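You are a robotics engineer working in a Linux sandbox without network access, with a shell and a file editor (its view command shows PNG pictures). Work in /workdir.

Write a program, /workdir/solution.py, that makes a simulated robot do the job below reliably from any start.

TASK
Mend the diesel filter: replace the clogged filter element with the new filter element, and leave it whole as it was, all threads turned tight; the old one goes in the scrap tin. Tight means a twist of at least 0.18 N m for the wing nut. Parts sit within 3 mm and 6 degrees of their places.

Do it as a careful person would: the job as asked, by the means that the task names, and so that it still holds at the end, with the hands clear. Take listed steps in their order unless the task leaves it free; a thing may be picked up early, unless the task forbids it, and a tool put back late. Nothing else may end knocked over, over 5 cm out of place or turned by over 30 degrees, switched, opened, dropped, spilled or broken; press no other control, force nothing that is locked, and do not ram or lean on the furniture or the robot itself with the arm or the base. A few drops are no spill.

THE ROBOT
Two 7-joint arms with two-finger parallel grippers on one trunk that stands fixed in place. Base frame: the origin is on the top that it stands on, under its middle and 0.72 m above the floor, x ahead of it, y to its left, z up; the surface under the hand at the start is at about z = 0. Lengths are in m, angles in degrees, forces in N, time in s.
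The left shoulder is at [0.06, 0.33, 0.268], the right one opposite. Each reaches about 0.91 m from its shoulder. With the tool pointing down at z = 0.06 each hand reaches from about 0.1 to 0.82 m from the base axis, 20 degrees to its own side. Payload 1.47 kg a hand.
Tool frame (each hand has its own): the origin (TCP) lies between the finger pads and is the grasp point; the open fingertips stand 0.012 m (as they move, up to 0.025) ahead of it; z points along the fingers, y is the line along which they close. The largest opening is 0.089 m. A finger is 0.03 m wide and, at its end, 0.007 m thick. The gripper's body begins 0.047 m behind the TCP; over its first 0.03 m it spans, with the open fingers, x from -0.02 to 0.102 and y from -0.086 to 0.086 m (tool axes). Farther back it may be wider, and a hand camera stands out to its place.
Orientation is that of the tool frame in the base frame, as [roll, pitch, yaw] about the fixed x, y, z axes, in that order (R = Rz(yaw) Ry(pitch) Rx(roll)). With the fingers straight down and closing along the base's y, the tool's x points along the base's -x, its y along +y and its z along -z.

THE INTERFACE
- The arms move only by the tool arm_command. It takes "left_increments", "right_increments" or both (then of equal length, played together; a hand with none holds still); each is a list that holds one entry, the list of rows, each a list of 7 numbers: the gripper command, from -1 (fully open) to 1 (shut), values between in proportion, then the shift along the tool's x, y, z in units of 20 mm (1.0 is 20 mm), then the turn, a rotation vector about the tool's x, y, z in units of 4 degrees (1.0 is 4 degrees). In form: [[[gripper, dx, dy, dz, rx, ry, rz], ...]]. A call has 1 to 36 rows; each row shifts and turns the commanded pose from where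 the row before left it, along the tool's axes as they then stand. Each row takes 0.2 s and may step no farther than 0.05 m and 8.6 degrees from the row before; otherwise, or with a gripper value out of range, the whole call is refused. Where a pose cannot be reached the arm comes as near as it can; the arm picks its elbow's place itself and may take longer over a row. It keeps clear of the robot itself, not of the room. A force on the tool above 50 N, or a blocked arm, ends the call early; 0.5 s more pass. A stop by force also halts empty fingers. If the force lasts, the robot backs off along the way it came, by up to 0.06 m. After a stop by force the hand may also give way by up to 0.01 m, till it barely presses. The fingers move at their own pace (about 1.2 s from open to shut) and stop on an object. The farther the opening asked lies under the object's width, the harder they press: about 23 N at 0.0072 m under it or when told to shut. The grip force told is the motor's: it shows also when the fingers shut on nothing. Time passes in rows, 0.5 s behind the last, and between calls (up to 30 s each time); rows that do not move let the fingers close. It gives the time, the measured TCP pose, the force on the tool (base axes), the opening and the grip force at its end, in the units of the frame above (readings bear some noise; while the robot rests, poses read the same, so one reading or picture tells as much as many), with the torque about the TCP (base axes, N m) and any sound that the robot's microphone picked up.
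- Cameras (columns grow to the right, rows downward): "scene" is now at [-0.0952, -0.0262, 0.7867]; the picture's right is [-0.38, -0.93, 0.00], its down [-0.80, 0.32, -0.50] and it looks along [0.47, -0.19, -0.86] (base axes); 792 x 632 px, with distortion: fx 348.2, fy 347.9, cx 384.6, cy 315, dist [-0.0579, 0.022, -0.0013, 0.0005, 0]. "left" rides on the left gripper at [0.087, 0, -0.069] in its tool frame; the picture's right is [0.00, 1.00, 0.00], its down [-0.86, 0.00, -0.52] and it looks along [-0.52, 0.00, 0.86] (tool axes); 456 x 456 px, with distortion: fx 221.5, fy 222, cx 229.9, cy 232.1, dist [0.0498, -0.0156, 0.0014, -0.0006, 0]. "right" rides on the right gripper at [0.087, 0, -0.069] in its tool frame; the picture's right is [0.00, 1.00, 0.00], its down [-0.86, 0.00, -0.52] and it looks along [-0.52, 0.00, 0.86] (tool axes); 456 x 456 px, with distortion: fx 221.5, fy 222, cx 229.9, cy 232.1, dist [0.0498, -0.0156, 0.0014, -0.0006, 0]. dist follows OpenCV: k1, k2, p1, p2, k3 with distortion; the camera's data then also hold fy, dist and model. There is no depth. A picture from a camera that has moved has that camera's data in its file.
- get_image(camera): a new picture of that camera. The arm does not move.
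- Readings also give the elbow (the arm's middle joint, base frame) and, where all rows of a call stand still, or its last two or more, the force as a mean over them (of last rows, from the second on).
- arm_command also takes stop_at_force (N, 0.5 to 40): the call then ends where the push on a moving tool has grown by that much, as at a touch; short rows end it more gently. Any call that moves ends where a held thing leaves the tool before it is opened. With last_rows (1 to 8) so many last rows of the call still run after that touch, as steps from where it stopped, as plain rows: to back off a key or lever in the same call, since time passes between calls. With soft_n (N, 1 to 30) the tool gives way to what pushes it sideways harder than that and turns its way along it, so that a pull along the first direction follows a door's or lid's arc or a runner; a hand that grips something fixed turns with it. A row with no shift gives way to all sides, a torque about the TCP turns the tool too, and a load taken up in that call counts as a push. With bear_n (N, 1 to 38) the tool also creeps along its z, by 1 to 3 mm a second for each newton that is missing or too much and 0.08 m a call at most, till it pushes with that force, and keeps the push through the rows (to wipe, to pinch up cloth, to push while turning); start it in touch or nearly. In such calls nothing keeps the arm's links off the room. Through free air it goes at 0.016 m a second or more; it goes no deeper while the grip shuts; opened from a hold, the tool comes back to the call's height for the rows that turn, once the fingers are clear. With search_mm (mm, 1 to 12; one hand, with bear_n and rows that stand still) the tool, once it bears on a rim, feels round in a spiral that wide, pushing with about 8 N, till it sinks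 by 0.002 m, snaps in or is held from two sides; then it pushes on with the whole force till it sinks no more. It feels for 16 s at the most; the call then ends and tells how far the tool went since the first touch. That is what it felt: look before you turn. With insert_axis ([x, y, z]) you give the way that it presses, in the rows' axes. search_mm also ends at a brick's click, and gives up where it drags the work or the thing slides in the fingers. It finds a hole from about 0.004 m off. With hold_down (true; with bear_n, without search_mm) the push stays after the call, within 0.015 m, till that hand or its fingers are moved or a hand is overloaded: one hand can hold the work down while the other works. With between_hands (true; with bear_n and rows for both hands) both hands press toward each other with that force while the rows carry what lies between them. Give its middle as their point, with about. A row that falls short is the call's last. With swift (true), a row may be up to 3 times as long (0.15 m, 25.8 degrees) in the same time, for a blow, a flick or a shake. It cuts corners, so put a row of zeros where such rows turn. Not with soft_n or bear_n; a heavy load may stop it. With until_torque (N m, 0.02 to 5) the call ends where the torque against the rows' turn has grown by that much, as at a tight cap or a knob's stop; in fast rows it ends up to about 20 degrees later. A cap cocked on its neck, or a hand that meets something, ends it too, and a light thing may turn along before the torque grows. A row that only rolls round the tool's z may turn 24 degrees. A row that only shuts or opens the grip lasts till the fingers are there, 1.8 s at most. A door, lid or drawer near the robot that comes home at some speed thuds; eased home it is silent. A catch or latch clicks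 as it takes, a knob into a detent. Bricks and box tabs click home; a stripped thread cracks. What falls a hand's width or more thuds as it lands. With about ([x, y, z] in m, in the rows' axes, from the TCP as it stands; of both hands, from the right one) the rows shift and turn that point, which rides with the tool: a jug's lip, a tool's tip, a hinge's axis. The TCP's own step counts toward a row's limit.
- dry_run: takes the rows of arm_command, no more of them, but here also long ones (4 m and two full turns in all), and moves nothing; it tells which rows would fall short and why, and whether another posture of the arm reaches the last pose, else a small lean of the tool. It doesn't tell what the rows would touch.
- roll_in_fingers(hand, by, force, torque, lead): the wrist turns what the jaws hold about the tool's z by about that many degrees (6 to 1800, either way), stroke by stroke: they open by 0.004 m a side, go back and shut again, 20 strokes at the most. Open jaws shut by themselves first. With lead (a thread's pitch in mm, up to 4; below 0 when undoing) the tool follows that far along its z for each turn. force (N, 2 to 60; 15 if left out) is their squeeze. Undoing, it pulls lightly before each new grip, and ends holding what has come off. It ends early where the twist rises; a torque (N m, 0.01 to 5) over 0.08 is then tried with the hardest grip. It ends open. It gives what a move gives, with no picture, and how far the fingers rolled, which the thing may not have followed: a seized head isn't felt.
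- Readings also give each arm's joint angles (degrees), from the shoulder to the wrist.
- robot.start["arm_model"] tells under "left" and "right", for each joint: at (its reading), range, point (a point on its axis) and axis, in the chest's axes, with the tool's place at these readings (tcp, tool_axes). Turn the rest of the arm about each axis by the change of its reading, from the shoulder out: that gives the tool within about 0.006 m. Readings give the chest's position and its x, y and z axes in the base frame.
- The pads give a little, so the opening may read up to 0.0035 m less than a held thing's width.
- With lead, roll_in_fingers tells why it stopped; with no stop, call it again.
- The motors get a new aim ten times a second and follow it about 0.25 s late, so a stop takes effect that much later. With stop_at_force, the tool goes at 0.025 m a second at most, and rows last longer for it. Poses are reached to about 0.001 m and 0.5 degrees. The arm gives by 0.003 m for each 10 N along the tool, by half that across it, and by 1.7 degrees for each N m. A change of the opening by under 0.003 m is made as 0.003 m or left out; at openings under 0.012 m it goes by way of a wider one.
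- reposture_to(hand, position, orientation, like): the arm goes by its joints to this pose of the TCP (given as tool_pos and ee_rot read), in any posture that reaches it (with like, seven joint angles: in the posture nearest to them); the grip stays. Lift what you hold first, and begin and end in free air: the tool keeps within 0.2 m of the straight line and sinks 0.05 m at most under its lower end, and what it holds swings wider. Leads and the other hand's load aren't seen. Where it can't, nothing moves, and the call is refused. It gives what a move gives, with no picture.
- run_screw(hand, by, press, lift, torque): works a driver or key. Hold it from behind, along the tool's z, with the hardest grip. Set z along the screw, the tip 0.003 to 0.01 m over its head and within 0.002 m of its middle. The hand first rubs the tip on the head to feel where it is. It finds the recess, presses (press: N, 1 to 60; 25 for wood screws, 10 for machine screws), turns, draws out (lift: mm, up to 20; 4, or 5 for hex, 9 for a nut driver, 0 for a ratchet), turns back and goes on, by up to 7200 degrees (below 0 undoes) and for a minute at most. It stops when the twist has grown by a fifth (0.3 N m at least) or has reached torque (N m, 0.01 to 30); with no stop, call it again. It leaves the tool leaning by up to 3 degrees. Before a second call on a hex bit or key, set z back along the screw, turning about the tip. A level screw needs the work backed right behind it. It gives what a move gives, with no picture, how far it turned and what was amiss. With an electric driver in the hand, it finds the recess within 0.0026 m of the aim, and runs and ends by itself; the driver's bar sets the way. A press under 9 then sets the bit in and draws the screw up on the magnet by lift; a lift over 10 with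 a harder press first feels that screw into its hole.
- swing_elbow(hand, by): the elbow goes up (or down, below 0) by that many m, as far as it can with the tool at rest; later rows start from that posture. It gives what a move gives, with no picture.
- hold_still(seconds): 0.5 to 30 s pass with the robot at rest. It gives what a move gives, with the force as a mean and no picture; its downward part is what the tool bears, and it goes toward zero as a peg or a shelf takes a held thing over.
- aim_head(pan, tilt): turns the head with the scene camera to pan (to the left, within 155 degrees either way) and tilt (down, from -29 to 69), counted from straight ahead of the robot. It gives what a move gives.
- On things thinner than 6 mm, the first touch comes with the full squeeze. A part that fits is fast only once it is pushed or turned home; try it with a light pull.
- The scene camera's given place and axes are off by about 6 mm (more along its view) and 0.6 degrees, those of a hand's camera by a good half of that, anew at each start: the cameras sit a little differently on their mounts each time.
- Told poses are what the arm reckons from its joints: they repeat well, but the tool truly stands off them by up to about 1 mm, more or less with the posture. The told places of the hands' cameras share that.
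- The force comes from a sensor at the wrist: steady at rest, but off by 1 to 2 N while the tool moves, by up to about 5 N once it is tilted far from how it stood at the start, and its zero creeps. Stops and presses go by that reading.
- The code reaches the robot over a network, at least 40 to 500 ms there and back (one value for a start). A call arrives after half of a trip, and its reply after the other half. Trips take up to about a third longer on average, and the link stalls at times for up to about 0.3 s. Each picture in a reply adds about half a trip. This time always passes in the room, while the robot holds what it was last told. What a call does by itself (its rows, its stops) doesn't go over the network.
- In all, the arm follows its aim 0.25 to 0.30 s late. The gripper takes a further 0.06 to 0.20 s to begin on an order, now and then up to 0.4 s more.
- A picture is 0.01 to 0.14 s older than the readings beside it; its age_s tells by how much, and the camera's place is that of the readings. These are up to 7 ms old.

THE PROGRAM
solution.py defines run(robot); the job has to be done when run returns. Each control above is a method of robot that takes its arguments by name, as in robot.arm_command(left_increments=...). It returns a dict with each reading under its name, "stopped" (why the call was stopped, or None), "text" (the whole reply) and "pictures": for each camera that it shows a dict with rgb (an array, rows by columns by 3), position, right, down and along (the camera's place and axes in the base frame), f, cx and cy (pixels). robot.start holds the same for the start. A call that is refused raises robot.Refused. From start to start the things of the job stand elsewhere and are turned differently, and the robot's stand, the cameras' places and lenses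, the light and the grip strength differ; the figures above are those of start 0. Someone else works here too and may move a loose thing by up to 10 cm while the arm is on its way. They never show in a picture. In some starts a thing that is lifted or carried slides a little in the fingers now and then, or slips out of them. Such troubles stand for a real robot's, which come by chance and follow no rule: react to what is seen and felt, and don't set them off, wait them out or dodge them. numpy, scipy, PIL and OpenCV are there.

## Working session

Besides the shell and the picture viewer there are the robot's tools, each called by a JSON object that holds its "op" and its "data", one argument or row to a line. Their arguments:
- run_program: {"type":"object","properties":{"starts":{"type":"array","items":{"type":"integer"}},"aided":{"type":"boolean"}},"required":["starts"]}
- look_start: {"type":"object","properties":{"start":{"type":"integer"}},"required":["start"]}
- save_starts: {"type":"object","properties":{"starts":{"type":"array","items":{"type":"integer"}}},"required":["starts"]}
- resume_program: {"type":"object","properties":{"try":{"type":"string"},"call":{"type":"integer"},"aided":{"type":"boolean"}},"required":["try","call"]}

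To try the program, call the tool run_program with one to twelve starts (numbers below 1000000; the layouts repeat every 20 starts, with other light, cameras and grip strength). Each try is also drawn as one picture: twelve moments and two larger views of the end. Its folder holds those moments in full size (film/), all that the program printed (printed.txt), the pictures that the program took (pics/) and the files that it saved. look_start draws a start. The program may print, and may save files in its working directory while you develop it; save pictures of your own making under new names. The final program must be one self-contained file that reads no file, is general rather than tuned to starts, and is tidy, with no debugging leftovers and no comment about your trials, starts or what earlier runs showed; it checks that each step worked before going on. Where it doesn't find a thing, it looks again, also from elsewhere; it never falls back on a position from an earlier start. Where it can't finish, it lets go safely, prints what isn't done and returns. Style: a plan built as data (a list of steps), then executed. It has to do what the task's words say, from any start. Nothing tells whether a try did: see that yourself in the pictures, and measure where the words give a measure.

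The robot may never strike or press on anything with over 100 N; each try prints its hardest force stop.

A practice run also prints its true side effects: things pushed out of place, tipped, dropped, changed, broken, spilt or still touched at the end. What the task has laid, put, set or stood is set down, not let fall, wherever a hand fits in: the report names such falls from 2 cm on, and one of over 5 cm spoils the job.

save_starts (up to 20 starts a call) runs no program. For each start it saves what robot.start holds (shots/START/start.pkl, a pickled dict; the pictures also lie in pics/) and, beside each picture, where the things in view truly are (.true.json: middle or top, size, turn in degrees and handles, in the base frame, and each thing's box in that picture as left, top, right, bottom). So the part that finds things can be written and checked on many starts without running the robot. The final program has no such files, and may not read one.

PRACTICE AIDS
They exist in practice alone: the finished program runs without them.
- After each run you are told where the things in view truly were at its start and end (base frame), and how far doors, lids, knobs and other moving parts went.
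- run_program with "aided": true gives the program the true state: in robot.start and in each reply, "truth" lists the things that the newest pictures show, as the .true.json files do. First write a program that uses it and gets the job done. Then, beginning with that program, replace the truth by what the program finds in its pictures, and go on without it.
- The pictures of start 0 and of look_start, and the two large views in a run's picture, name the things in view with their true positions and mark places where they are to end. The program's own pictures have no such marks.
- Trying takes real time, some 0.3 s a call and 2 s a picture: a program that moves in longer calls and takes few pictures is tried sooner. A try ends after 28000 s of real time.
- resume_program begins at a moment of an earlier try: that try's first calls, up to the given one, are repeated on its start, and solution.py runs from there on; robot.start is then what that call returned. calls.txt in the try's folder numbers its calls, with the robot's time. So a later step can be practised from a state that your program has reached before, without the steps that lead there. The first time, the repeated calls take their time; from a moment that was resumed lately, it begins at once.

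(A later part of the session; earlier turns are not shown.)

View /tmp/m.png

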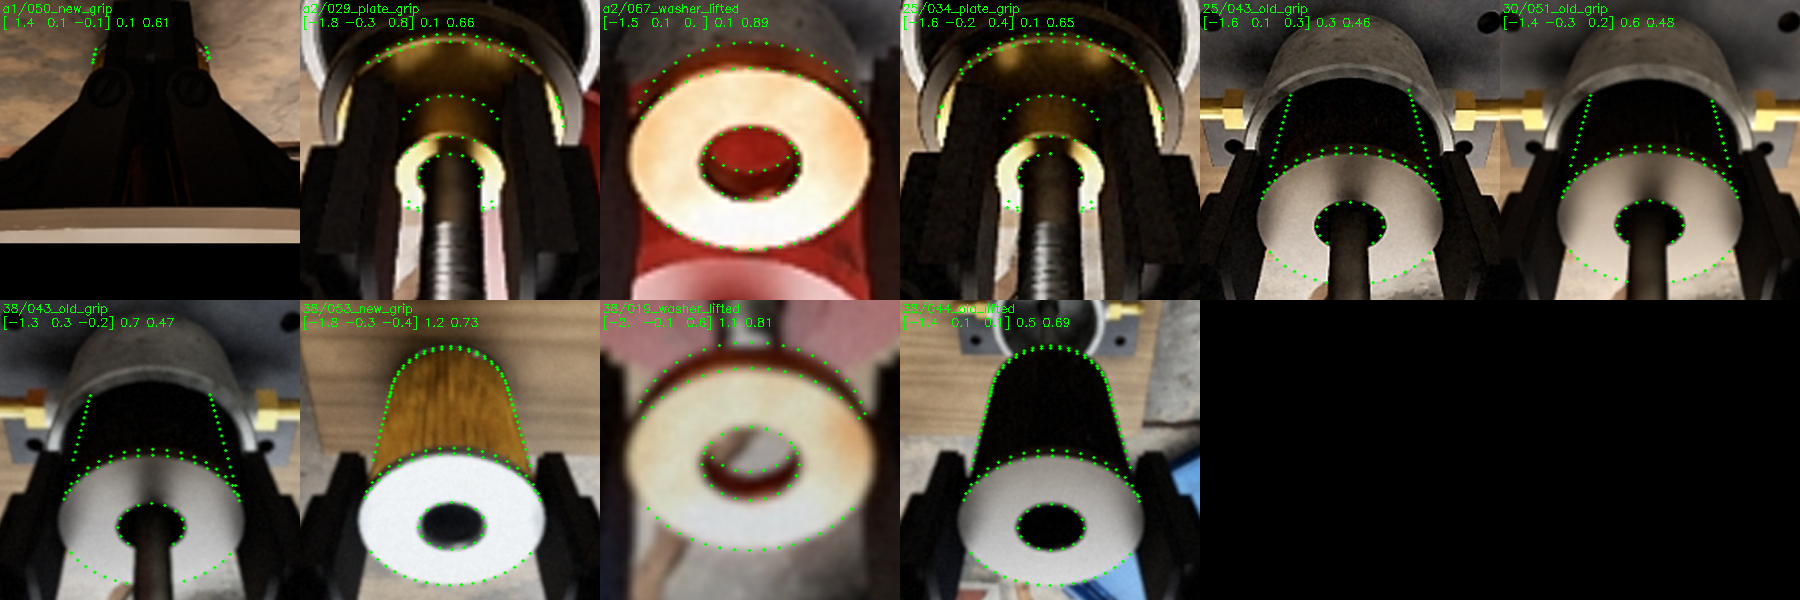

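```bash
cd /workdir; ls; ls dev src runs | head -100; cat src/10_geometry.py
```

```text
dev
last.sh
mont.py
pics
runs
shots
solution.py
src
start0
summ.py
dev:
a1.py
a2.py
ba.pkl
ba.py
data.py
e1.py
e2.py
e3.py
e4.py
e5.py
e6.py
e7.py
e8.py
e9.py
eng.py
geo.py
lib0.py
mounts.pkl
pkmont.py

runs:
002_start0
003_start0
004_start0
005_start0
006_start0
007_start0
008_start0
009_start0
010_start1
010_start2
011_start0
012_start23
012_start25
012_start30
012_start36
012_start38
012_start41
013_start40
013_start42
013_start47
013_start48
013_start49
013_start51
013_start52
013_start53
013_start54
013_start55
013_start57
013_start59

src:
10_geometry.py
20_vision.py
from dataclasses import dataclass
from functools import cached_property

import cv2
import numpy as np
from scipy.spatial.transform import Rotation

MM = 0.001
UP = np.array([0.0, 0.0, 1.0])


# ---------------------------------------------------------------- geometry

def turn(axis, degrees):
    return Rotation.from_euler(axis, degrees, degrees=True).as_matrix()


def at(point, z):
    """The point moved to the height z."""
    return np.array([point[0], point[1], z], float)


def length(vectors):
    return np.sqrt(np.einsum('...i,...i', vectors, vectors))


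def unit(vectors):
    return vectors / np.maximum(length(vectors), 1e-12)[..., None]


def heading(vector):
    return float(np.degrees(np.arctan2(vector[1], vector[0])))


def lattice(*axes):
    return np.stack(np.meshgrid(*axes, indexing='ij'), -1).reshape(-1, len(axes))


class Pose:
    """A frame: its origin and its axes (as columns) in the frame above it."""

    def __init__(self, origin=(0, 0, 0), axes=np.eye(3)):
        self.origin, self.axes = np.array(origin, float), np.array(axes, float)

    def outward(self, points):
        return points @ self.axes.T + self.origin

    def inward(self, points):
        return (points - self.origin) @ self.axes

    def __matmul__(self, other):
        return Pose(self.outward(other.origin), self.axes @ other.axes)

    def inverse(self):
        return Pose(-self.origin @ self.axes, self.axes.T)

    def nudged(self, step):
        """Shifted by step[:3] and turned about its origin by the rotation vector step[3:]."""
        return Pose(self.origin + step[:3], Rotation.from_rotvec(step[3:]).as_matrix() @ self.axes)

    @property
    def tilt(self):
        return float(np.degrees(np.arccos(np.clip(self.axes[2, 2], -1, 1))))


# ---------------------------------------------------------------- shapes

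class Piece:
    """A solid made from an outline (mm, counter-clockwise, across and up).

    The outline is swept round the z axis, or round a rectangular core of the given half
    sides. With a thickness it is a flat blade in the xz plane instead, mirrored in x.
    So many last corners of the outline as `dark` tells lie too deep inside to be seen.
    """
    CELL = 0.25 * MM
    RIM = 0.02

    def __init__(self, outline, core=(0, 0), thickness=0, dark=0, place=Pose()):
        self.outline, self.core = np.array(outline, float) * MM, np.array(core, float) * MM
        self.thickness, self.lit, self.place = thickness * MM, self.outline[:len(outline) - dark], place
        self.corner = np.array([-self.RIM, self.outline[:, 1].min() - self.RIM])
        cells = np.ceil((self.outline.max(0) + self.RIM - self.corner) / self.CELL).astype(int)
        solid = np.zeros(cells[::-1], np.uint8)
        for side in (1, -1):
            cv2.fillPoly(solid, [np.rint((self.outline * [side, 1] - self.corner) / self.CELL).astype(np.int32)], 1)
        outside, inside = (cv2.distanceTransform(m, cv2.DIST_L2, 5) for m in (1 - solid, solid))
        self.chart = (outside - np.maximum(inside - 1, 0)).T * self.CELL

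    def distance(self, points):
        """Signed distance from the surface."""
        p = self.place.inward(points)
        x, y = np.abs(p[..., 0]), np.abs(p[..., 1])
        across = x if self.thickness else np.hypot(np.maximum(x - self.core[0], 0), np.maximum(y - self.core[1], 0))
        i, j = (across - self.corner[0]) / self.CELL, (p[..., 2] - self.corner[1]) / self.CELL
        ic, jc = np.minimum(i, self.chart.shape[0] - 1), np.clip(j, 0, self.chart.shape[1] - 1)
        distance = self.chart[(ic + 0.5).astype(int), (jc + 0.5).astype(int)] + np.hypot(i - ic, j - jc) * self.CELL
        return np.maximum(distance, y - self.thickness / 2) if self.thickness else distance

    def sides(self):
        return zip(self.outline, np.roll(self.outline, -1, 0))

    def ring(self, radius, z, spacing):
        count = 4 * int(np.clip(np.ceil(1.6 * radius / spacing), 1 if self.core.any() else 3, 16))
        angles = (np.arange(count) + 0.5) * 2 * np.pi / count
        rays = np.c_[np.cos(angles), np.sin(angles)]
        corners = np.c_[radius / np.cos(np.pi / count) * rays + np.sign(rays) * self.core, np.full(count, z)]
        return list(zip(corners, np.roll(corners, -1, 0)))

    def creases(self, spacing):
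        """The sharp edges, as pairs of end points."""
        if self.thickness:
            half = self.thickness / 2
            return [(np.array([m * a[0], y0, a[1]]), np.array([m * c[0], y1, c[1]])) for a, b in self.sides()
                    for m in (1, -1) for y0, c, y1 in ((half, b, half), (-half, b, -half), (half, a, -half))]
        return [line for radius, z in self.lit if radius > 0 for line in self.ring(radius, z, spacing)]

    def contours(self, eye):
        """The lines along which the swept faces turn away from the eye, as pairs of end points."""
        if self.thickness or self.core.any():
            return []
        eye, lines = self.place.inward(eye), []
        for (r0, z0), (r1, z1) in self.sides():
            if z1 - z0 > 2.5 * MM:
                cosine = (r0 + (r1 - r0) * (eye[2] - z0) / (z1 - z0)) / max(np.hypot(eye[0], eye[1]), 1e-9)
                for angle in np.arctan2(eye[1], eye[0]) + np.arccos(cosine) * np.array([1, -1]) if abs(cosine) < 1 else ():
                    ray = np.array([np.cos(angle), np.sin(angle), 0])
                    lines.append((r0 * ray + z0 * UP, r1 * ray + z1 * UP))
        return lines

    def strokes(self, lines, spacing):
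        """Cuts lines into short strokes: their middles and their spans."""
        middles, spans = [np.zeros((0, 3))], [np.zeros((0, 3))]
        for a, b in lines:
            count = max(1, round(length(b - a) / spacing))
            middles.append(a + np.outer((np.arange(count) + 0.5) / count, b - a))
            spans.append(np.tile((b - a) / count, (count, 1)))
        return self.place.outward(np.vstack(middles)), np.vstack(spans) @ self.place.axes.T

    def faces(self, spacing):
        """Points spread over the surface, with their outward normals."""
        if self.thickness:
            middle = self.outline.mean(0)
            spots = np.vstack([[middle], middle + 0.6 * (self.outline - middle)])
            found = [(m * x, s * self.thickness / 2, z, 0, s, 0) for x, z in spots for m in (1, -1) for s in (1, -1)]
        else:
            found = []
            for a, b in self.sides():
                count, (dr, dz) = round(length(b - a) / spacing + 0.2), unit(b - a)
                for radius, z in a + np.outer((np.arange(count) + 0.5) / max(count, 1), b - a):
                    if radius > 0:
                        middles = self.strokes(self.ring(radius, z, spacing), spacing)
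                        points, spans = self.place.inward(middles[0]), unit(middles[1] @ self.place.axes)
                        found += list(np.c_[points, dz * spans[:, 1], -dz * spans[:, 0], np.full(len(points), -dr)])
        found = np.array(found).reshape(-1, 6)
        return self.place.outward(found[:, :3]), found[:, 3:] @ self.place.axes.T


class Shape:
    """A rigid thing made of pieces; its origin is the middle of its foot."""

    def __init__(self, *pieces, spacing):
        self.pieces, self.spacing = pieces, spacing * MM
        self.creases = self._join(p.strokes(p.creases(self.spacing), self.spacing) for p in pieces)
        self.skin, self.normals = self._join(p.faces(2 * self.spacing) for p in pieces)
        self.hull = np.vstack([self.creases[0], self.skin])
        self.middle = UP * (self.hull[:, 2].max() + self.hull[:, 2].min()) / 2
        self.height = self.hull[:, 2].max()
        self.radius = length(self.hull[:, :2]).max()
        self.reach = length(self.hull - self.middle).max()

    @staticmethod
    def _join(pairs):
        return tuple(np.vstack(column) for column in zip(*pairs))

    def distance(self, points):
        return np.min([piece.distance(points) for piece in self.pieces], axis=0)

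    def edges(self, eye):
        """The strokes that may show as edges from the eye: their middles and their spans."""
        return self._join([self.creases] + [p.strokes(p.contours(eye), self.spacing) for p in self.pieces])

    def hides(self, points, eye, steps=24):
        """Whether the shape stands between each of the points and the eye."""
        rays = unit(eye - points)
        nearest = np.sum((self.middle - points) * rays, -1)
        chord = np.sqrt(np.maximum(self.reach ** 2 - length(self.middle - points) ** 2 + nearest ** 2, 0))
        first, last = np.maximum(nearest - chord, 0.8 * MM), nearest + chord
        crossing, hidden = np.flatnonzero(last > first), np.zeros(len(points), bool)
        way = first[crossing, None] + (last - first)[crossing, None] * np.linspace(0, 1, steps) ** 1.6
        marched = points[crossing, None] + way[..., None] * rays[crossing, None]
        hidden[crossing] = (self.distance(marched) < -0.3 * MM).any(-1)
        return hidden


def tube(inner, outer, height):
    return [(inner, 0), (outer, 0), (outer, height), (inner, height)]


def nipple(side):
    outline = [(0, 35), (9, 35), (9, 50), (4.5, 50), (4.5, 68), (0, 68)]
    return Piece(outline, place=Pose(28.5 * MM * UP, turn('y', 90 * side)))


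def bolt_hole(x, y):
    return Piece([(0, 11), (4.5, 12), (0, 12)], place=Pose((x * MM, y * MM, 0)))


NUT = Shape(Piece([(5.1, 0), (10.4, 0), (8.6, 12), (5.1, 12)]),
            Piece([(9.6, 2.6), (20, 6.3), (24.5, 16.6), (21, 23.5), (13.6, 23.1), (8.4, 12)], thickness=4), spacing=2)
WASHER = Shape(Piece(tube(6, 14.9, 5)), spacing=2)
COVER = Shape(Piece([(32.5, 6), (37, 6), (37, 0), (40, 0), (40, 8.7), (36.1, 9), (35.8, 47.6), (32.3, 54), (12, 54),
                     (12, 69), (6, 69), (6, 50), (32.5, 50)], dark=2), spacing=4)
PLATE = Shape(Piece([(5.7, 0), (21.8, 0), (22, 2.8), (10, 3), (9.8, 14), (5.7, 14)]), spacing=2.5)
ELEMENT = Shape(Piece([(9.4, 0), (25.9, 0), (25.9, 2.4), (25.9, 67.6), (25.9, 70), (9.4, 70)]), spacing=4)
BODY = Shape(Piece(tube(0, 1, 12), core=(69, 44)),
             Piece([(0, 12), (35.7, 12), (35.7, 62), (31.4, 62), (31.4, 20), (0, 20)]),
             Piece([(0, 20), (5, 20), (5, 136), (3.3, 138), (0, 138)]),
             nipple(1), nipple(-1), *(bolt_hole(x, y) for x in (57, -57) for y in (32, -32)), spacing=4)
TIN = Shape(Piece([(0, 0), (9, 0), (10.5, 35), (7.5, 34.5), (6.4, 3), (0, 3)], core=(44.4, 39.4)), spacing=6)
BOARD = Shape(Piece(tube(0, 1, 15), core=(162.5, 133.5)), spacing=12)
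```

```bash
cd /workdir; cat src/20_vision.py
```

```text
# ---------------------------------------------------------------- vision

# Each material's colour (a, b of CIELAB) at these lightnesses.
LIGHTNESS = (5, 15, 30, 45, 60, 75, 88, 97)
MATERIALS = {
    'steel': [(0, 0), (1, 2), (2, 3), (2, 3), (1, 1), (1, 1), (1, 0), (0, 0)],
    'copper': [(15, 9), (21, 20), (27, 30), (31, 36), (28, 41), (17, 40), (5, 31), (-2, 13)],
    'brass': [(4, 6), (8, 19), (8, 31), (7, 38), (5, 44), (0, 47), (-3, 40), (-7, 24)],
    'paint': [(17, 7), (30, 20), (39, 28), (44, 28), (37, 22), (24, 14), (12, 8), (6, 5)],
    'paper': [(6, 7), (11, 20), (14, 34), (18, 44), (17, 53), (12, 58), (4, 55), (-4, 40)],
    'soot': [(1, 2), (2, 7), (3, 9), (4, 11), (3, 10), (2, 9), (2, 7), (0, 4)],
    'wood': [(3, 6), (7, 14), (8, 18), (9, 22), (9, 25), (8, 25), (6, 20), (2, 10)],
    'stone': [(1, 2), (2, 5), (2, 6), (3, 7), (3, 8), (3, 8), (2, 5), (1, 2)],
}
WOOD_RGB = np.array([160, 127, 93])

# A finger's thickness (second column) by the distance behind its tip.
FINGER = np.array([(0, 7), (18, 7), (19, 13), (41, 13), (43, 18), (49, 20), (62, 32), (68, 48)]) * MM


def fingertip(opening):
    """How far the fingertips stand ahead of the grasp point."""
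    return float(np.interp(opening, [0.03, 0.04, 0.05, 0.06, 0.075, 0.089], [0.025, 0.024, 0.0228, 0.021, 0.017, 0.012]))


@dataclass
class Thing:
    shape: Shape
    pose: Pose

    @property
    def middle(self):
        return self.pose.outward(self.shape.middle)

    @property
    def points(self):
        return self.pose.outward(self.shape.hull)

    def distance(self, points):
        return self.shape.distance(self.pose.inward(points))

    def nudged(self, step):
        """Shifted by step[:3] and turned about its middle by step[3:]."""
        pivot = Pose(self.shape.middle)
        return Thing(self.shape, (self.pose @ pivot).nudged(np.asarray(step, float)) @ pivot.inverse())


def centred(shape, middle, axes):
    return Thing(shape, Pose(middle - axes @ shape.middle, axes))


class Mount:
    """What is known of a hand's camera beyond what its pictures tell."""

    def __init__(self):
        self.offset = Pose()        # its true frame in its told frame
        self.bias = np.zeros(3)     # how far its told places stand off the told places of the tool
        self.seat = None            # its told frame in the tool's frame
        self.gain = np.ones(3)      # takes out its colour cast


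class View:
    """A picture from a hand's camera, with the pose and the opening of that hand."""

    def __init__(self, picture, mount, tool, opening):
        left, _, right = np.linalg.svd(np.array([picture[k] for k in ('right', 'down', 'along')], float).T)
        self.told, self.told_tool = Pose(picture['position'], left @ right), tool
        self.mount, self.opening, self.rgb = mount, opening, np.asarray(picture['rgb'])
        self.lens = np.array([[picture['f'], 0, picture['cx']], [0, picture['fy'], picture['cy']], [0, 0, 1]], float)
        self.distortion = np.array(picture['dist'], float)
        self.size = np.array(self.rgb.shape[1::-1])
        self.tints = {}

    @property
    def camera(self):
        return Pose(-self.mount.bias) @ self.told @ self.mount.offset

    @property
    def tool(self):
        """The tool's pose; the camera's told place is steadier than the tool's own reading."""
        return Pose(-self.mount.bias) @ self.told @ self.mount.seat.inverse() if self.mount.seat else self.told_tool

    def project(self, points):
        local, (k1, k2, p1, p2, k3) = self.camera.inward(points), self.distortion
        flat = local[..., :2] / np.maximum(local[..., 2:], 1e-3)
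        r2 = np.minimum(flat[..., :1] ** 2 + flat[..., 1:] ** 2, 2.5)
        swell = 1 + r2 * (k1 + r2 * (k2 + r2 * k3)) + 2 * (p2 * flat[..., :1] + p1 * flat[..., 1:])
        return (flat * swell + r2 * [p2, p1]) * self.lens.diagonal()[:2] + self.lens[:2, 2]

    def meet(self, pixel, z):
        """Where the ray through the pixel reaches the height z."""
        x, y = cv2.undistortPoints(np.array([[pixel]], float), self.lens, self.distortion).ravel()
        ray = self.camera.axes @ [x, y, 1]
        return self.camera.origin + ray * (z - self.camera.origin[2]) / min(ray[2], -1e-3)

    @cached_property
    def lab(self):
        balanced = np.clip(self.rgb * self.mount.gain / 255, 0, 1).astype(np.float32)
        return cv2.cvtColor(cv2.GaussianBlur(balanced, (0, 0), 0.6), cv2.COLOR_RGB2Lab)

    @cached_property
    def hand(self):
        """1 where the picture shows a finger, 2 where it shows the gripper's body or is at its border."""
        mask, tip, gap = np.zeros(self.size[::-1], np.uint8), fingertip(self.opening), self.opening / 2
        for side in (1, -1):
            for pair in zip(FINGER, FINGER[1:]):
                corners = [(x, side * y, tip - back + 0.5 * MM) for back, thickness in pair
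                           for x in (-0.015, 0.015) for y in (gap - 0.5 * MM, gap + thickness + MM)]
                outline = np.rint(self.project(self.tool.outward(np.array(corners)))).astype(np.int32)
                cv2.fillConvexPoly(mask, cv2.convexHull(outline), 1)
        mask[round(0.84 * self.size[1]):] = mask[:3] = mask[:, :3] = mask[:, -3:] = 2
        return mask

    @cached_property
    def grain(self):
        """For each pixel, how plain an edge runs there (size) and across which direction (half the angle)."""
        dx, dy = (cv2.Scharr(self.lab, -1, *order) / 32 for order in ((1, 0), (0, 1)))
        tensor = np.dstack([np.sum(dx * dx - dy * dy, -1), np.sum(2 * dx * dy, -1)])
        size = length(tensor)
        around = cv2.GaussianBlur(np.sqrt(size), (0, 0), 2.5) ** 2
        tensor *= ((self.hand == 0) / (size + 0.7 * around + 3))[..., None]
        return cv2.GaussianBlur(tensor.astype(np.float32), (0, 0), 0.9).view(np.complex64)[..., 0]

    def likeness(self, material):
        light, colour = self.lab[..., 0], self.lab[..., 1:]
        usual = np.dstack([np.interp(light, LIGHTNESS, channel) for channel in np.transpose(MATERIALS[material])])
        return np.exp(-0.5 * (length(colour - usual) / (4 + 0.14 * length(usual))) ** 2)

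    def tint(self, materials):
        """For each pixel, from -1 to 1, how much more it looks like one of the materials than like the bench."""
        if materials not in self.tints:
            own, bench = (np.max([self.likeness(m) for m in group], 0) for group in (materials, ('wood', 'stone')))
            dark = np.clip((38 - self.lab[..., 0]) / 16, 0, 1) if 'soot' in materials else 0
            self.tints[materials] = ((own - bench * (1 - dark) - 0.3 * (1 - own)) * (self.hand == 0)).astype(np.float32)
        return self.tints[materials]

    def clear(self, things):
        """1 where the picture shows neither the hand nor one of the things."""
        mask = (self.hand == 0).astype(np.uint8)
        for thing in things:
            for piece in thing.shape.pieces:
                points = thing.points[np.abs(piece.distance(thing.shape.hull)) < MM]
                cv2.fillConvexPoly(mask, cv2.convexHull(np.rint(self.project(points)).astype(np.int32)), 0)
        return cv2.erode(mask, np.ones((5, 5), np.uint8))

    def sample(self, image, pixels):
        column, row = np.moveaxis(np.clip(np.rint(pixels).astype(int), 0, self.size - 1), -1, 0)
        return image[row, column]

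    def shows(self, points, things=(), steps=24):
        """Whether each point is in the picture, and not behind the hand or one of the things."""
        cover = self.sample(self.hand, self.project(points))
        between = np.abs(self.tool.inward(points)[:, 1]) < self.opening / 2 - 1.5 * MM
        seen, eye = (cover == 0) | (cover == 1) & between, self.camera.origin
        for thing in things:
            seen[seen] = ~thing.shape.hides(thing.pose.inward(points[seen]), thing.pose.inward(eye), steps)
        return seen

    def trace(self, thing, others=(), steps=48):
        """The thing's edges that should show: their middles and spans in its own frame."""
        middles, spans = thing.shape.edges(thing.pose.inward(self.camera.origin))
        seen = self.shows(thing.pose.outward(middles), (thing, *others), steps)
        return middles[seen], spans[seen]

    def draw(self, pose, middles, spans):
        """Strokes as the picture should show them: their pixels, unit normals and lengths."""
        first, last = self.project(pose.outward(np.array([middles - spans / 2, middles + spans / 2])))
        along = last - first
        return (first + last) / 2, unit(along)[:, ::-1] * [1, -1], np.minimum(length(along), 6)

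    def probe(self, pixels, normals, spread):
        """Looks across each stroke for an edge: how far off it lies, and how plain it is (0 to 1)."""
        if not len(pixels):
            return np.zeros(0), np.zeros(0)
        across = np.arange(-np.ceil(2.5 * spread) - 1, np.ceil(2.5 * spread) + 1.25, 0.5)
        line = pixels[:, None] + across[:, None] * normals[:, None]
        along = (normals[:, ::-1] * [1, -1])[:, None]
        left, middle, right = (cv2.remap(self.lab, (line + side * along).astype(np.float32), None, cv2.INTER_CUBIC)
                               for side in (-1, 0, 1))
        colours = (left + middle + right) / 3
        slope = length(colours[:, 2:] - colours[:, :-2])
        drift = length(right - left)[:, 2:-2] / 2
        before, peak, after = slope[:, :-2], slope[:, 1:-1], slope[:, 2:]
        plain = peak ** 2 / (peak ** 2 + 2.0 ** 2 + 3 * drift ** 2) * ((peak >= before) & (peak > after))
        offsets = across[2:-2] + 0.25 * (after - before) / np.maximum(2 * peak - before - after, 1e-6) * (plain > 0)
        best = np.argmax(plain * peak ** 0.3 * np.exp(-0.5 * (offsets / spread) ** 2), axis=1)[:, None]
        return np.take_along_axis(offsets, best, 1)[:, 0], np.take_along_axis(plain, best, 1)[:, 0]

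    def pull(self, points, normals):
        """How many pixels each point moves along its normal for each metre that it moves in the base frame."""
        camera = self.camera
        local = camera.inward(points)
        inward = -np.sum(normals * local[:, :2], -1) / local[:, 2]
        return (np.c_[normals, inward] * self.lens[0, 0] / local[:, 2:]) @ camera.axes.T

    def sweep(self, image, anchors, offsets, weights):
        """For each anchor pixel, the weighted sum of the image at the offsets from it."""
        anchors, offsets = (np.rint(p).astype(int) @ [1, self.size[0]] for p in (anchors, offsets))
        return (np.take(image, anchors[:, None] + offsets, mode='clip') @ weights.astype(image.dtype)).real

    def match(self, anchors, offsets, normals, lengths):
        """How well the picture's edges agree with strokes that are laid at the offsets from each anchor."""
        return self.sweep(self.grain, anchors, offsets, lengths * (normals[:, 0] - 1j * normals[:, 1]) ** 2)

    def slip(self, drawings, radius):
        """The shift of the drawn strokes, within the radius, that fits the picture best."""
        pixels, normals, lengths = (np.concatenate(column) for column in zip(*drawings))
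        shifts = lattice(*[np.arange(-radius, radius + 1)] * 2)
        return shifts[np.argmax(self.match(shifts, pixels, normals, lengths) - 0.002 * lengths.sum() * length(shifts))]


def adjust(things, slacks, views, others=(), mount=None, spreads=(2.5, 2, 1.5, 1.2, 1, 0.8), slip=0):
    """Moves the things onto the edges in the views, and with them the camera's mount, if it is given.

    A slack holds the doubt in a thing's pose: m along and radians about the base axes.
    With slip, the drawing may at first be off by that many pixels in each view.
    """
    things = list(things)
    firmness = 1 / np.square(np.concatenate([*slacks, [0.005] * 3 + [0.01] * 3]))
    total = np.zeros(len(firmness))
    for number, spread in enumerate(spreads):
        if number % 3 == 0:
            traces = [[view.trace(t, [o for o in (*things, *others) if o is not t]) for t in things] for view in views]
        normal, drive = np.diag(firmness), -firmness * total
        for view, strokes in zip(views, traces):
            camera = view.camera
            drawings = [view.draw(thing.pose, *own) for thing, own in zip(things, strokes)]
            shift = view.slip(drawings, slip) if slip and number < 2 else np.zeros(2)
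            for index, (pixels, normals, lengths) in enumerate(drawings):
                offsets, plain = view.probe(pixels + shift, normals, spread)
                weights = lengths / 6 * plain / (spread ** 2 + 2 * offsets ** 2)
                points = things[index].pose.outward(strokes[index][0])
                pulls, rows = view.pull(points, normals), np.zeros((len(points), len(total)))
                rows[:, 6 * index:6 * index + 6] = np.c_[pulls, np.cross(points - things[index].middle, pulls)]
                if mount:
                    rows[:, -6:] = -np.c_[pulls @ camera.axes, np.cross(points - camera.origin, pulls) @ camera.axes]
                normal += rows.T @ (rows * weights[:, None])
                drive += rows.T @ ((offsets + normals @ shift) * weights)
        step = np.linalg.solve(normal, drive)
        total += step
        things = [thing.nudged(own) for thing, own in zip(things, step.reshape(-1, 6))]
        if mount:
            mount.offset = mount.offset @ Pose().nudged(step[-6:])
    return things


@dataclass
class Sighting:
    """A thing as it was fitted to some views, and how well they bear it out."""
    thing: Thing
    edges: float     # the share of its edges that show where they should
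    colour: float    # the mean tint of its faces
    extent: float    # the length of those edges, in pixels

    @property
    def score(self):
        return (self.edges + 0.25 * self.colour - 0.3) * np.sqrt(self.extent)


def judge(thing, materials, views, others=()):
    found, extent, tints = 0.0, 1e-6, [0.0]
    skin, normals = thing.pose.outward(thing.shape.skin), thing.shape.normals @ thing.pose.axes.T
    for view in views:
        pixels, across, lengths = view.draw(thing.pose, *view.trace(thing, others))
        offsets, plain = view.probe(pixels, across, 1.0)
        found, extent = found + np.sum(lengths * plain * np.exp(-0.5 * (offsets / 0.9) ** 2)), extent + lengths.sum()
        facing = skin[np.sum(normals * unit(view.camera.origin - skin), -1) > 0.3]
        tints += list(view.sample(view.tint(materials), view.project(facing[view.shows(facing, (thing, *others))])))
    return Sighting(thing, found / extent, float(np.mean(tints)), extent)


def scan(shape, materials, views, spots, attitudes, floors, keep=6):
    """Tries the shape at all spots, in all attitudes, resting on each floor; gives the best few that differ."""
    side = 0.27 * min(view.camera.origin[2] for view in views)
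    count = np.ceil(np.ptp(spots, axis=0) / side + 1e-6)
    cells = np.floor((spots - spots.min(0)) * count / (np.ptp(spots, axis=0) + 1e-6))
    tiles = np.unique(cells @ [1, count[0]], return_inverse=True)[1]
    found = []
    for axes in attitudes:
        rest = -np.min((shape.hull - shape.middle) @ axes[2])
        for tile in range(tiles.max() + 1):
            middles = np.vstack([np.c_[spots[tiles == tile], np.full(np.sum(tiles == tile), z + rest)] for z in floors])
            thing = centred(shape, middles.mean(0), axes)
            skin, normals = thing.pose.outward(shape.skin), shape.normals @ axes.T
            total, extent = np.zeros(len(middles)), 1e-6
            for view in views:
                anchors, anchor = view.project(middles), view.project(thing.middle)
                if np.any(np.abs(anchor / view.size - [0.5, 0.4]) > 0.5):
                    continue
                eye = thing.pose.inward(view.camera.origin)
                strokes = np.array(shape.edges(eye))
                strokes = strokes[:, ::1 + strokes.shape[1] // 250]
                pixels, across, lengths = view.draw(thing.pose, *strokes[:, ~shape.hides(strokes[0], eye, 10)])
                facing = skin[np.sum(normals * unit(view.camera.origin - skin), -1) > 0.3]
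                facing = view.project(facing[::1 + len(facing) // 30]) - anchor
                total += view.match(anchors, pixels - anchor, across, lengths)
                total += view.sweep(view.tint(materials), anchors, facing, np.full(len(facing), 0.25 * lengths.sum() / max(len(facing), 1)))
                extent += lengths.sum()
            best = np.argmax(total)
            found.append((total[best] / np.sqrt(extent) - 0.1 * np.sqrt(extent), centred(shape, middles[best], axes)))
    chosen = []
    for _, thing in sorted(found, key=lambda entry: -entry[0]):
        if len(chosen) < keep and all(apart(thing, other) > 0.3 * shape.reach for other in chosen):
            chosen.append(thing)
    return chosen


def settle(starts, materials, views, others, slack=(0.01,) * 3 + (0.4,) * 3, rounds=2):
    """Fits each of the starting things to the views; then shakes the best fit, to get it out of a false rest."""
    def fit(thing):
        return judge(adjust([thing], [slack], views, others, spreads=(4, 3.5, 3, 2.5, 2, 1.5, 1.2, 1, 0.8))[0],
                     materials, views, others)

    best = max(map(fit, starts), key=lambda sighting: sighting.score)
    shakes = np.diag(np.minimum(slack, [0.004] * 3 + [0.2] * 3))
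    for _ in range(rounds):
        tried = [fit(best.thing.nudged(step)) for step in (*shakes, *-shakes) if length(step * [1, 1, 1, .02, .02, .02]) > 2 * MM]
        before, best = best, max([best, *tried], key=lambda sighting: sighting.score)
        if best.score < before.score + 0.5:
            break
    return best


def apart(thing, other):
    """How far the first thing's surface strays from that of the second."""
    return float(np.max(np.abs(other.distance(thing.points[::3]))))


def leads(shape, materials, views, known, height, earlier=None):
    """Places worth a closer look, best first: they show the materials and differ from the earlier views, if any.

    `known` are the things whose places are known; `earlier` holds views from the same poses and what was known then.
    """
    cell = 2 * MM
    xs, ys = np.arange(-0.05, 0.85, cell), np.arange(-0.6, 0.6, cell)
    points = np.c_[lattice(xs, ys), np.full(len(xs) * len(ys), height)].reshape(len(xs), len(ys), 3)
    total, count = np.zeros(points.shape[:2], np.float32), np.zeros(points.shape[:2], np.float32)
    for number, view in enumerate(views):
        pixels = view.project(points).astype(np.float32)
        clear = cv2.remap(view.clear(known), pixels, None, cv2.INTER_NEAREST)
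        evidence = cv2.remap(view.tint(materials), pixels, None, cv2.INTER_LINEAR)
        if earlier:
            past, past_pixels = earlier[0][number], earlier[0][number].project(points).astype(np.float32)
            both = clear * cv2.remap(past.clear(earlier[1]), past_pixels, None, cv2.INTER_NEAREST)
            now, then = cv2.remap(view.lab, pixels, None, cv2.INTER_LINEAR), cv2.remap(past.lab, past_pixels, None, cv2.INTER_LINEAR)
            change = now - then
            drift = cv2.medianBlur(np.clip(change * both[..., None] * 2 + 128, 0, 255).astype(np.uint8), 61) / 2 - 64
            changed = np.clip((length((change - drift) * [0.6, 1, 1]) - 4) / 7, 0, 1)
            evidence = np.where(both, changed * (0.6 + 0.5 * evidence), 0.3 * evidence)
        total += clear * np.maximum(evidence, 0)
        count += clear
    size = 0.4 * shape.reach / cell
    heat = cv2.GaussianBlur(total, (0, 0), size) / (cv2.GaussianBlur(count, (0, 0), size) + 0.5)
    peaks = (heat == cv2.dilate(heat, np.ones((25, 25), np.uint8))) & (heat > 0.04)
    return points[peaks][np.argsort(-heat[peaks])], np.sort(heat[peaks])[::-1]


def calibrate(mount, views, things, slacks):
    """Finds how the camera sits on its hand, from views of upright things all round; gives their poses too."""
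    rows = np.vstack([np.c_[view.told_tool.axes, np.eye(3)[:, :2]] for view in views])
    gaps = np.concatenate([view.told.origin - view.told_tool.origin for view in views])
    fitted = np.linalg.lstsq(rows, gaps, rcond=None)[0]
    turns = Rotation.from_matrix([view.told_tool.axes.T @ view.told.axes for view in views])
    mount.seat, mount.bias = Pose(fitted[:3], turns.mean().as_matrix()), at(fitted[3:], 0)
    things = adjust(things, slacks, views, mount=mount, spreads=(2.5, 2.5, 2), slip=14)
    return adjust(things, slacks, views, mount=mount, spreads=(2, 1.5, 1.2, 1, 0.8, 0.8))
```

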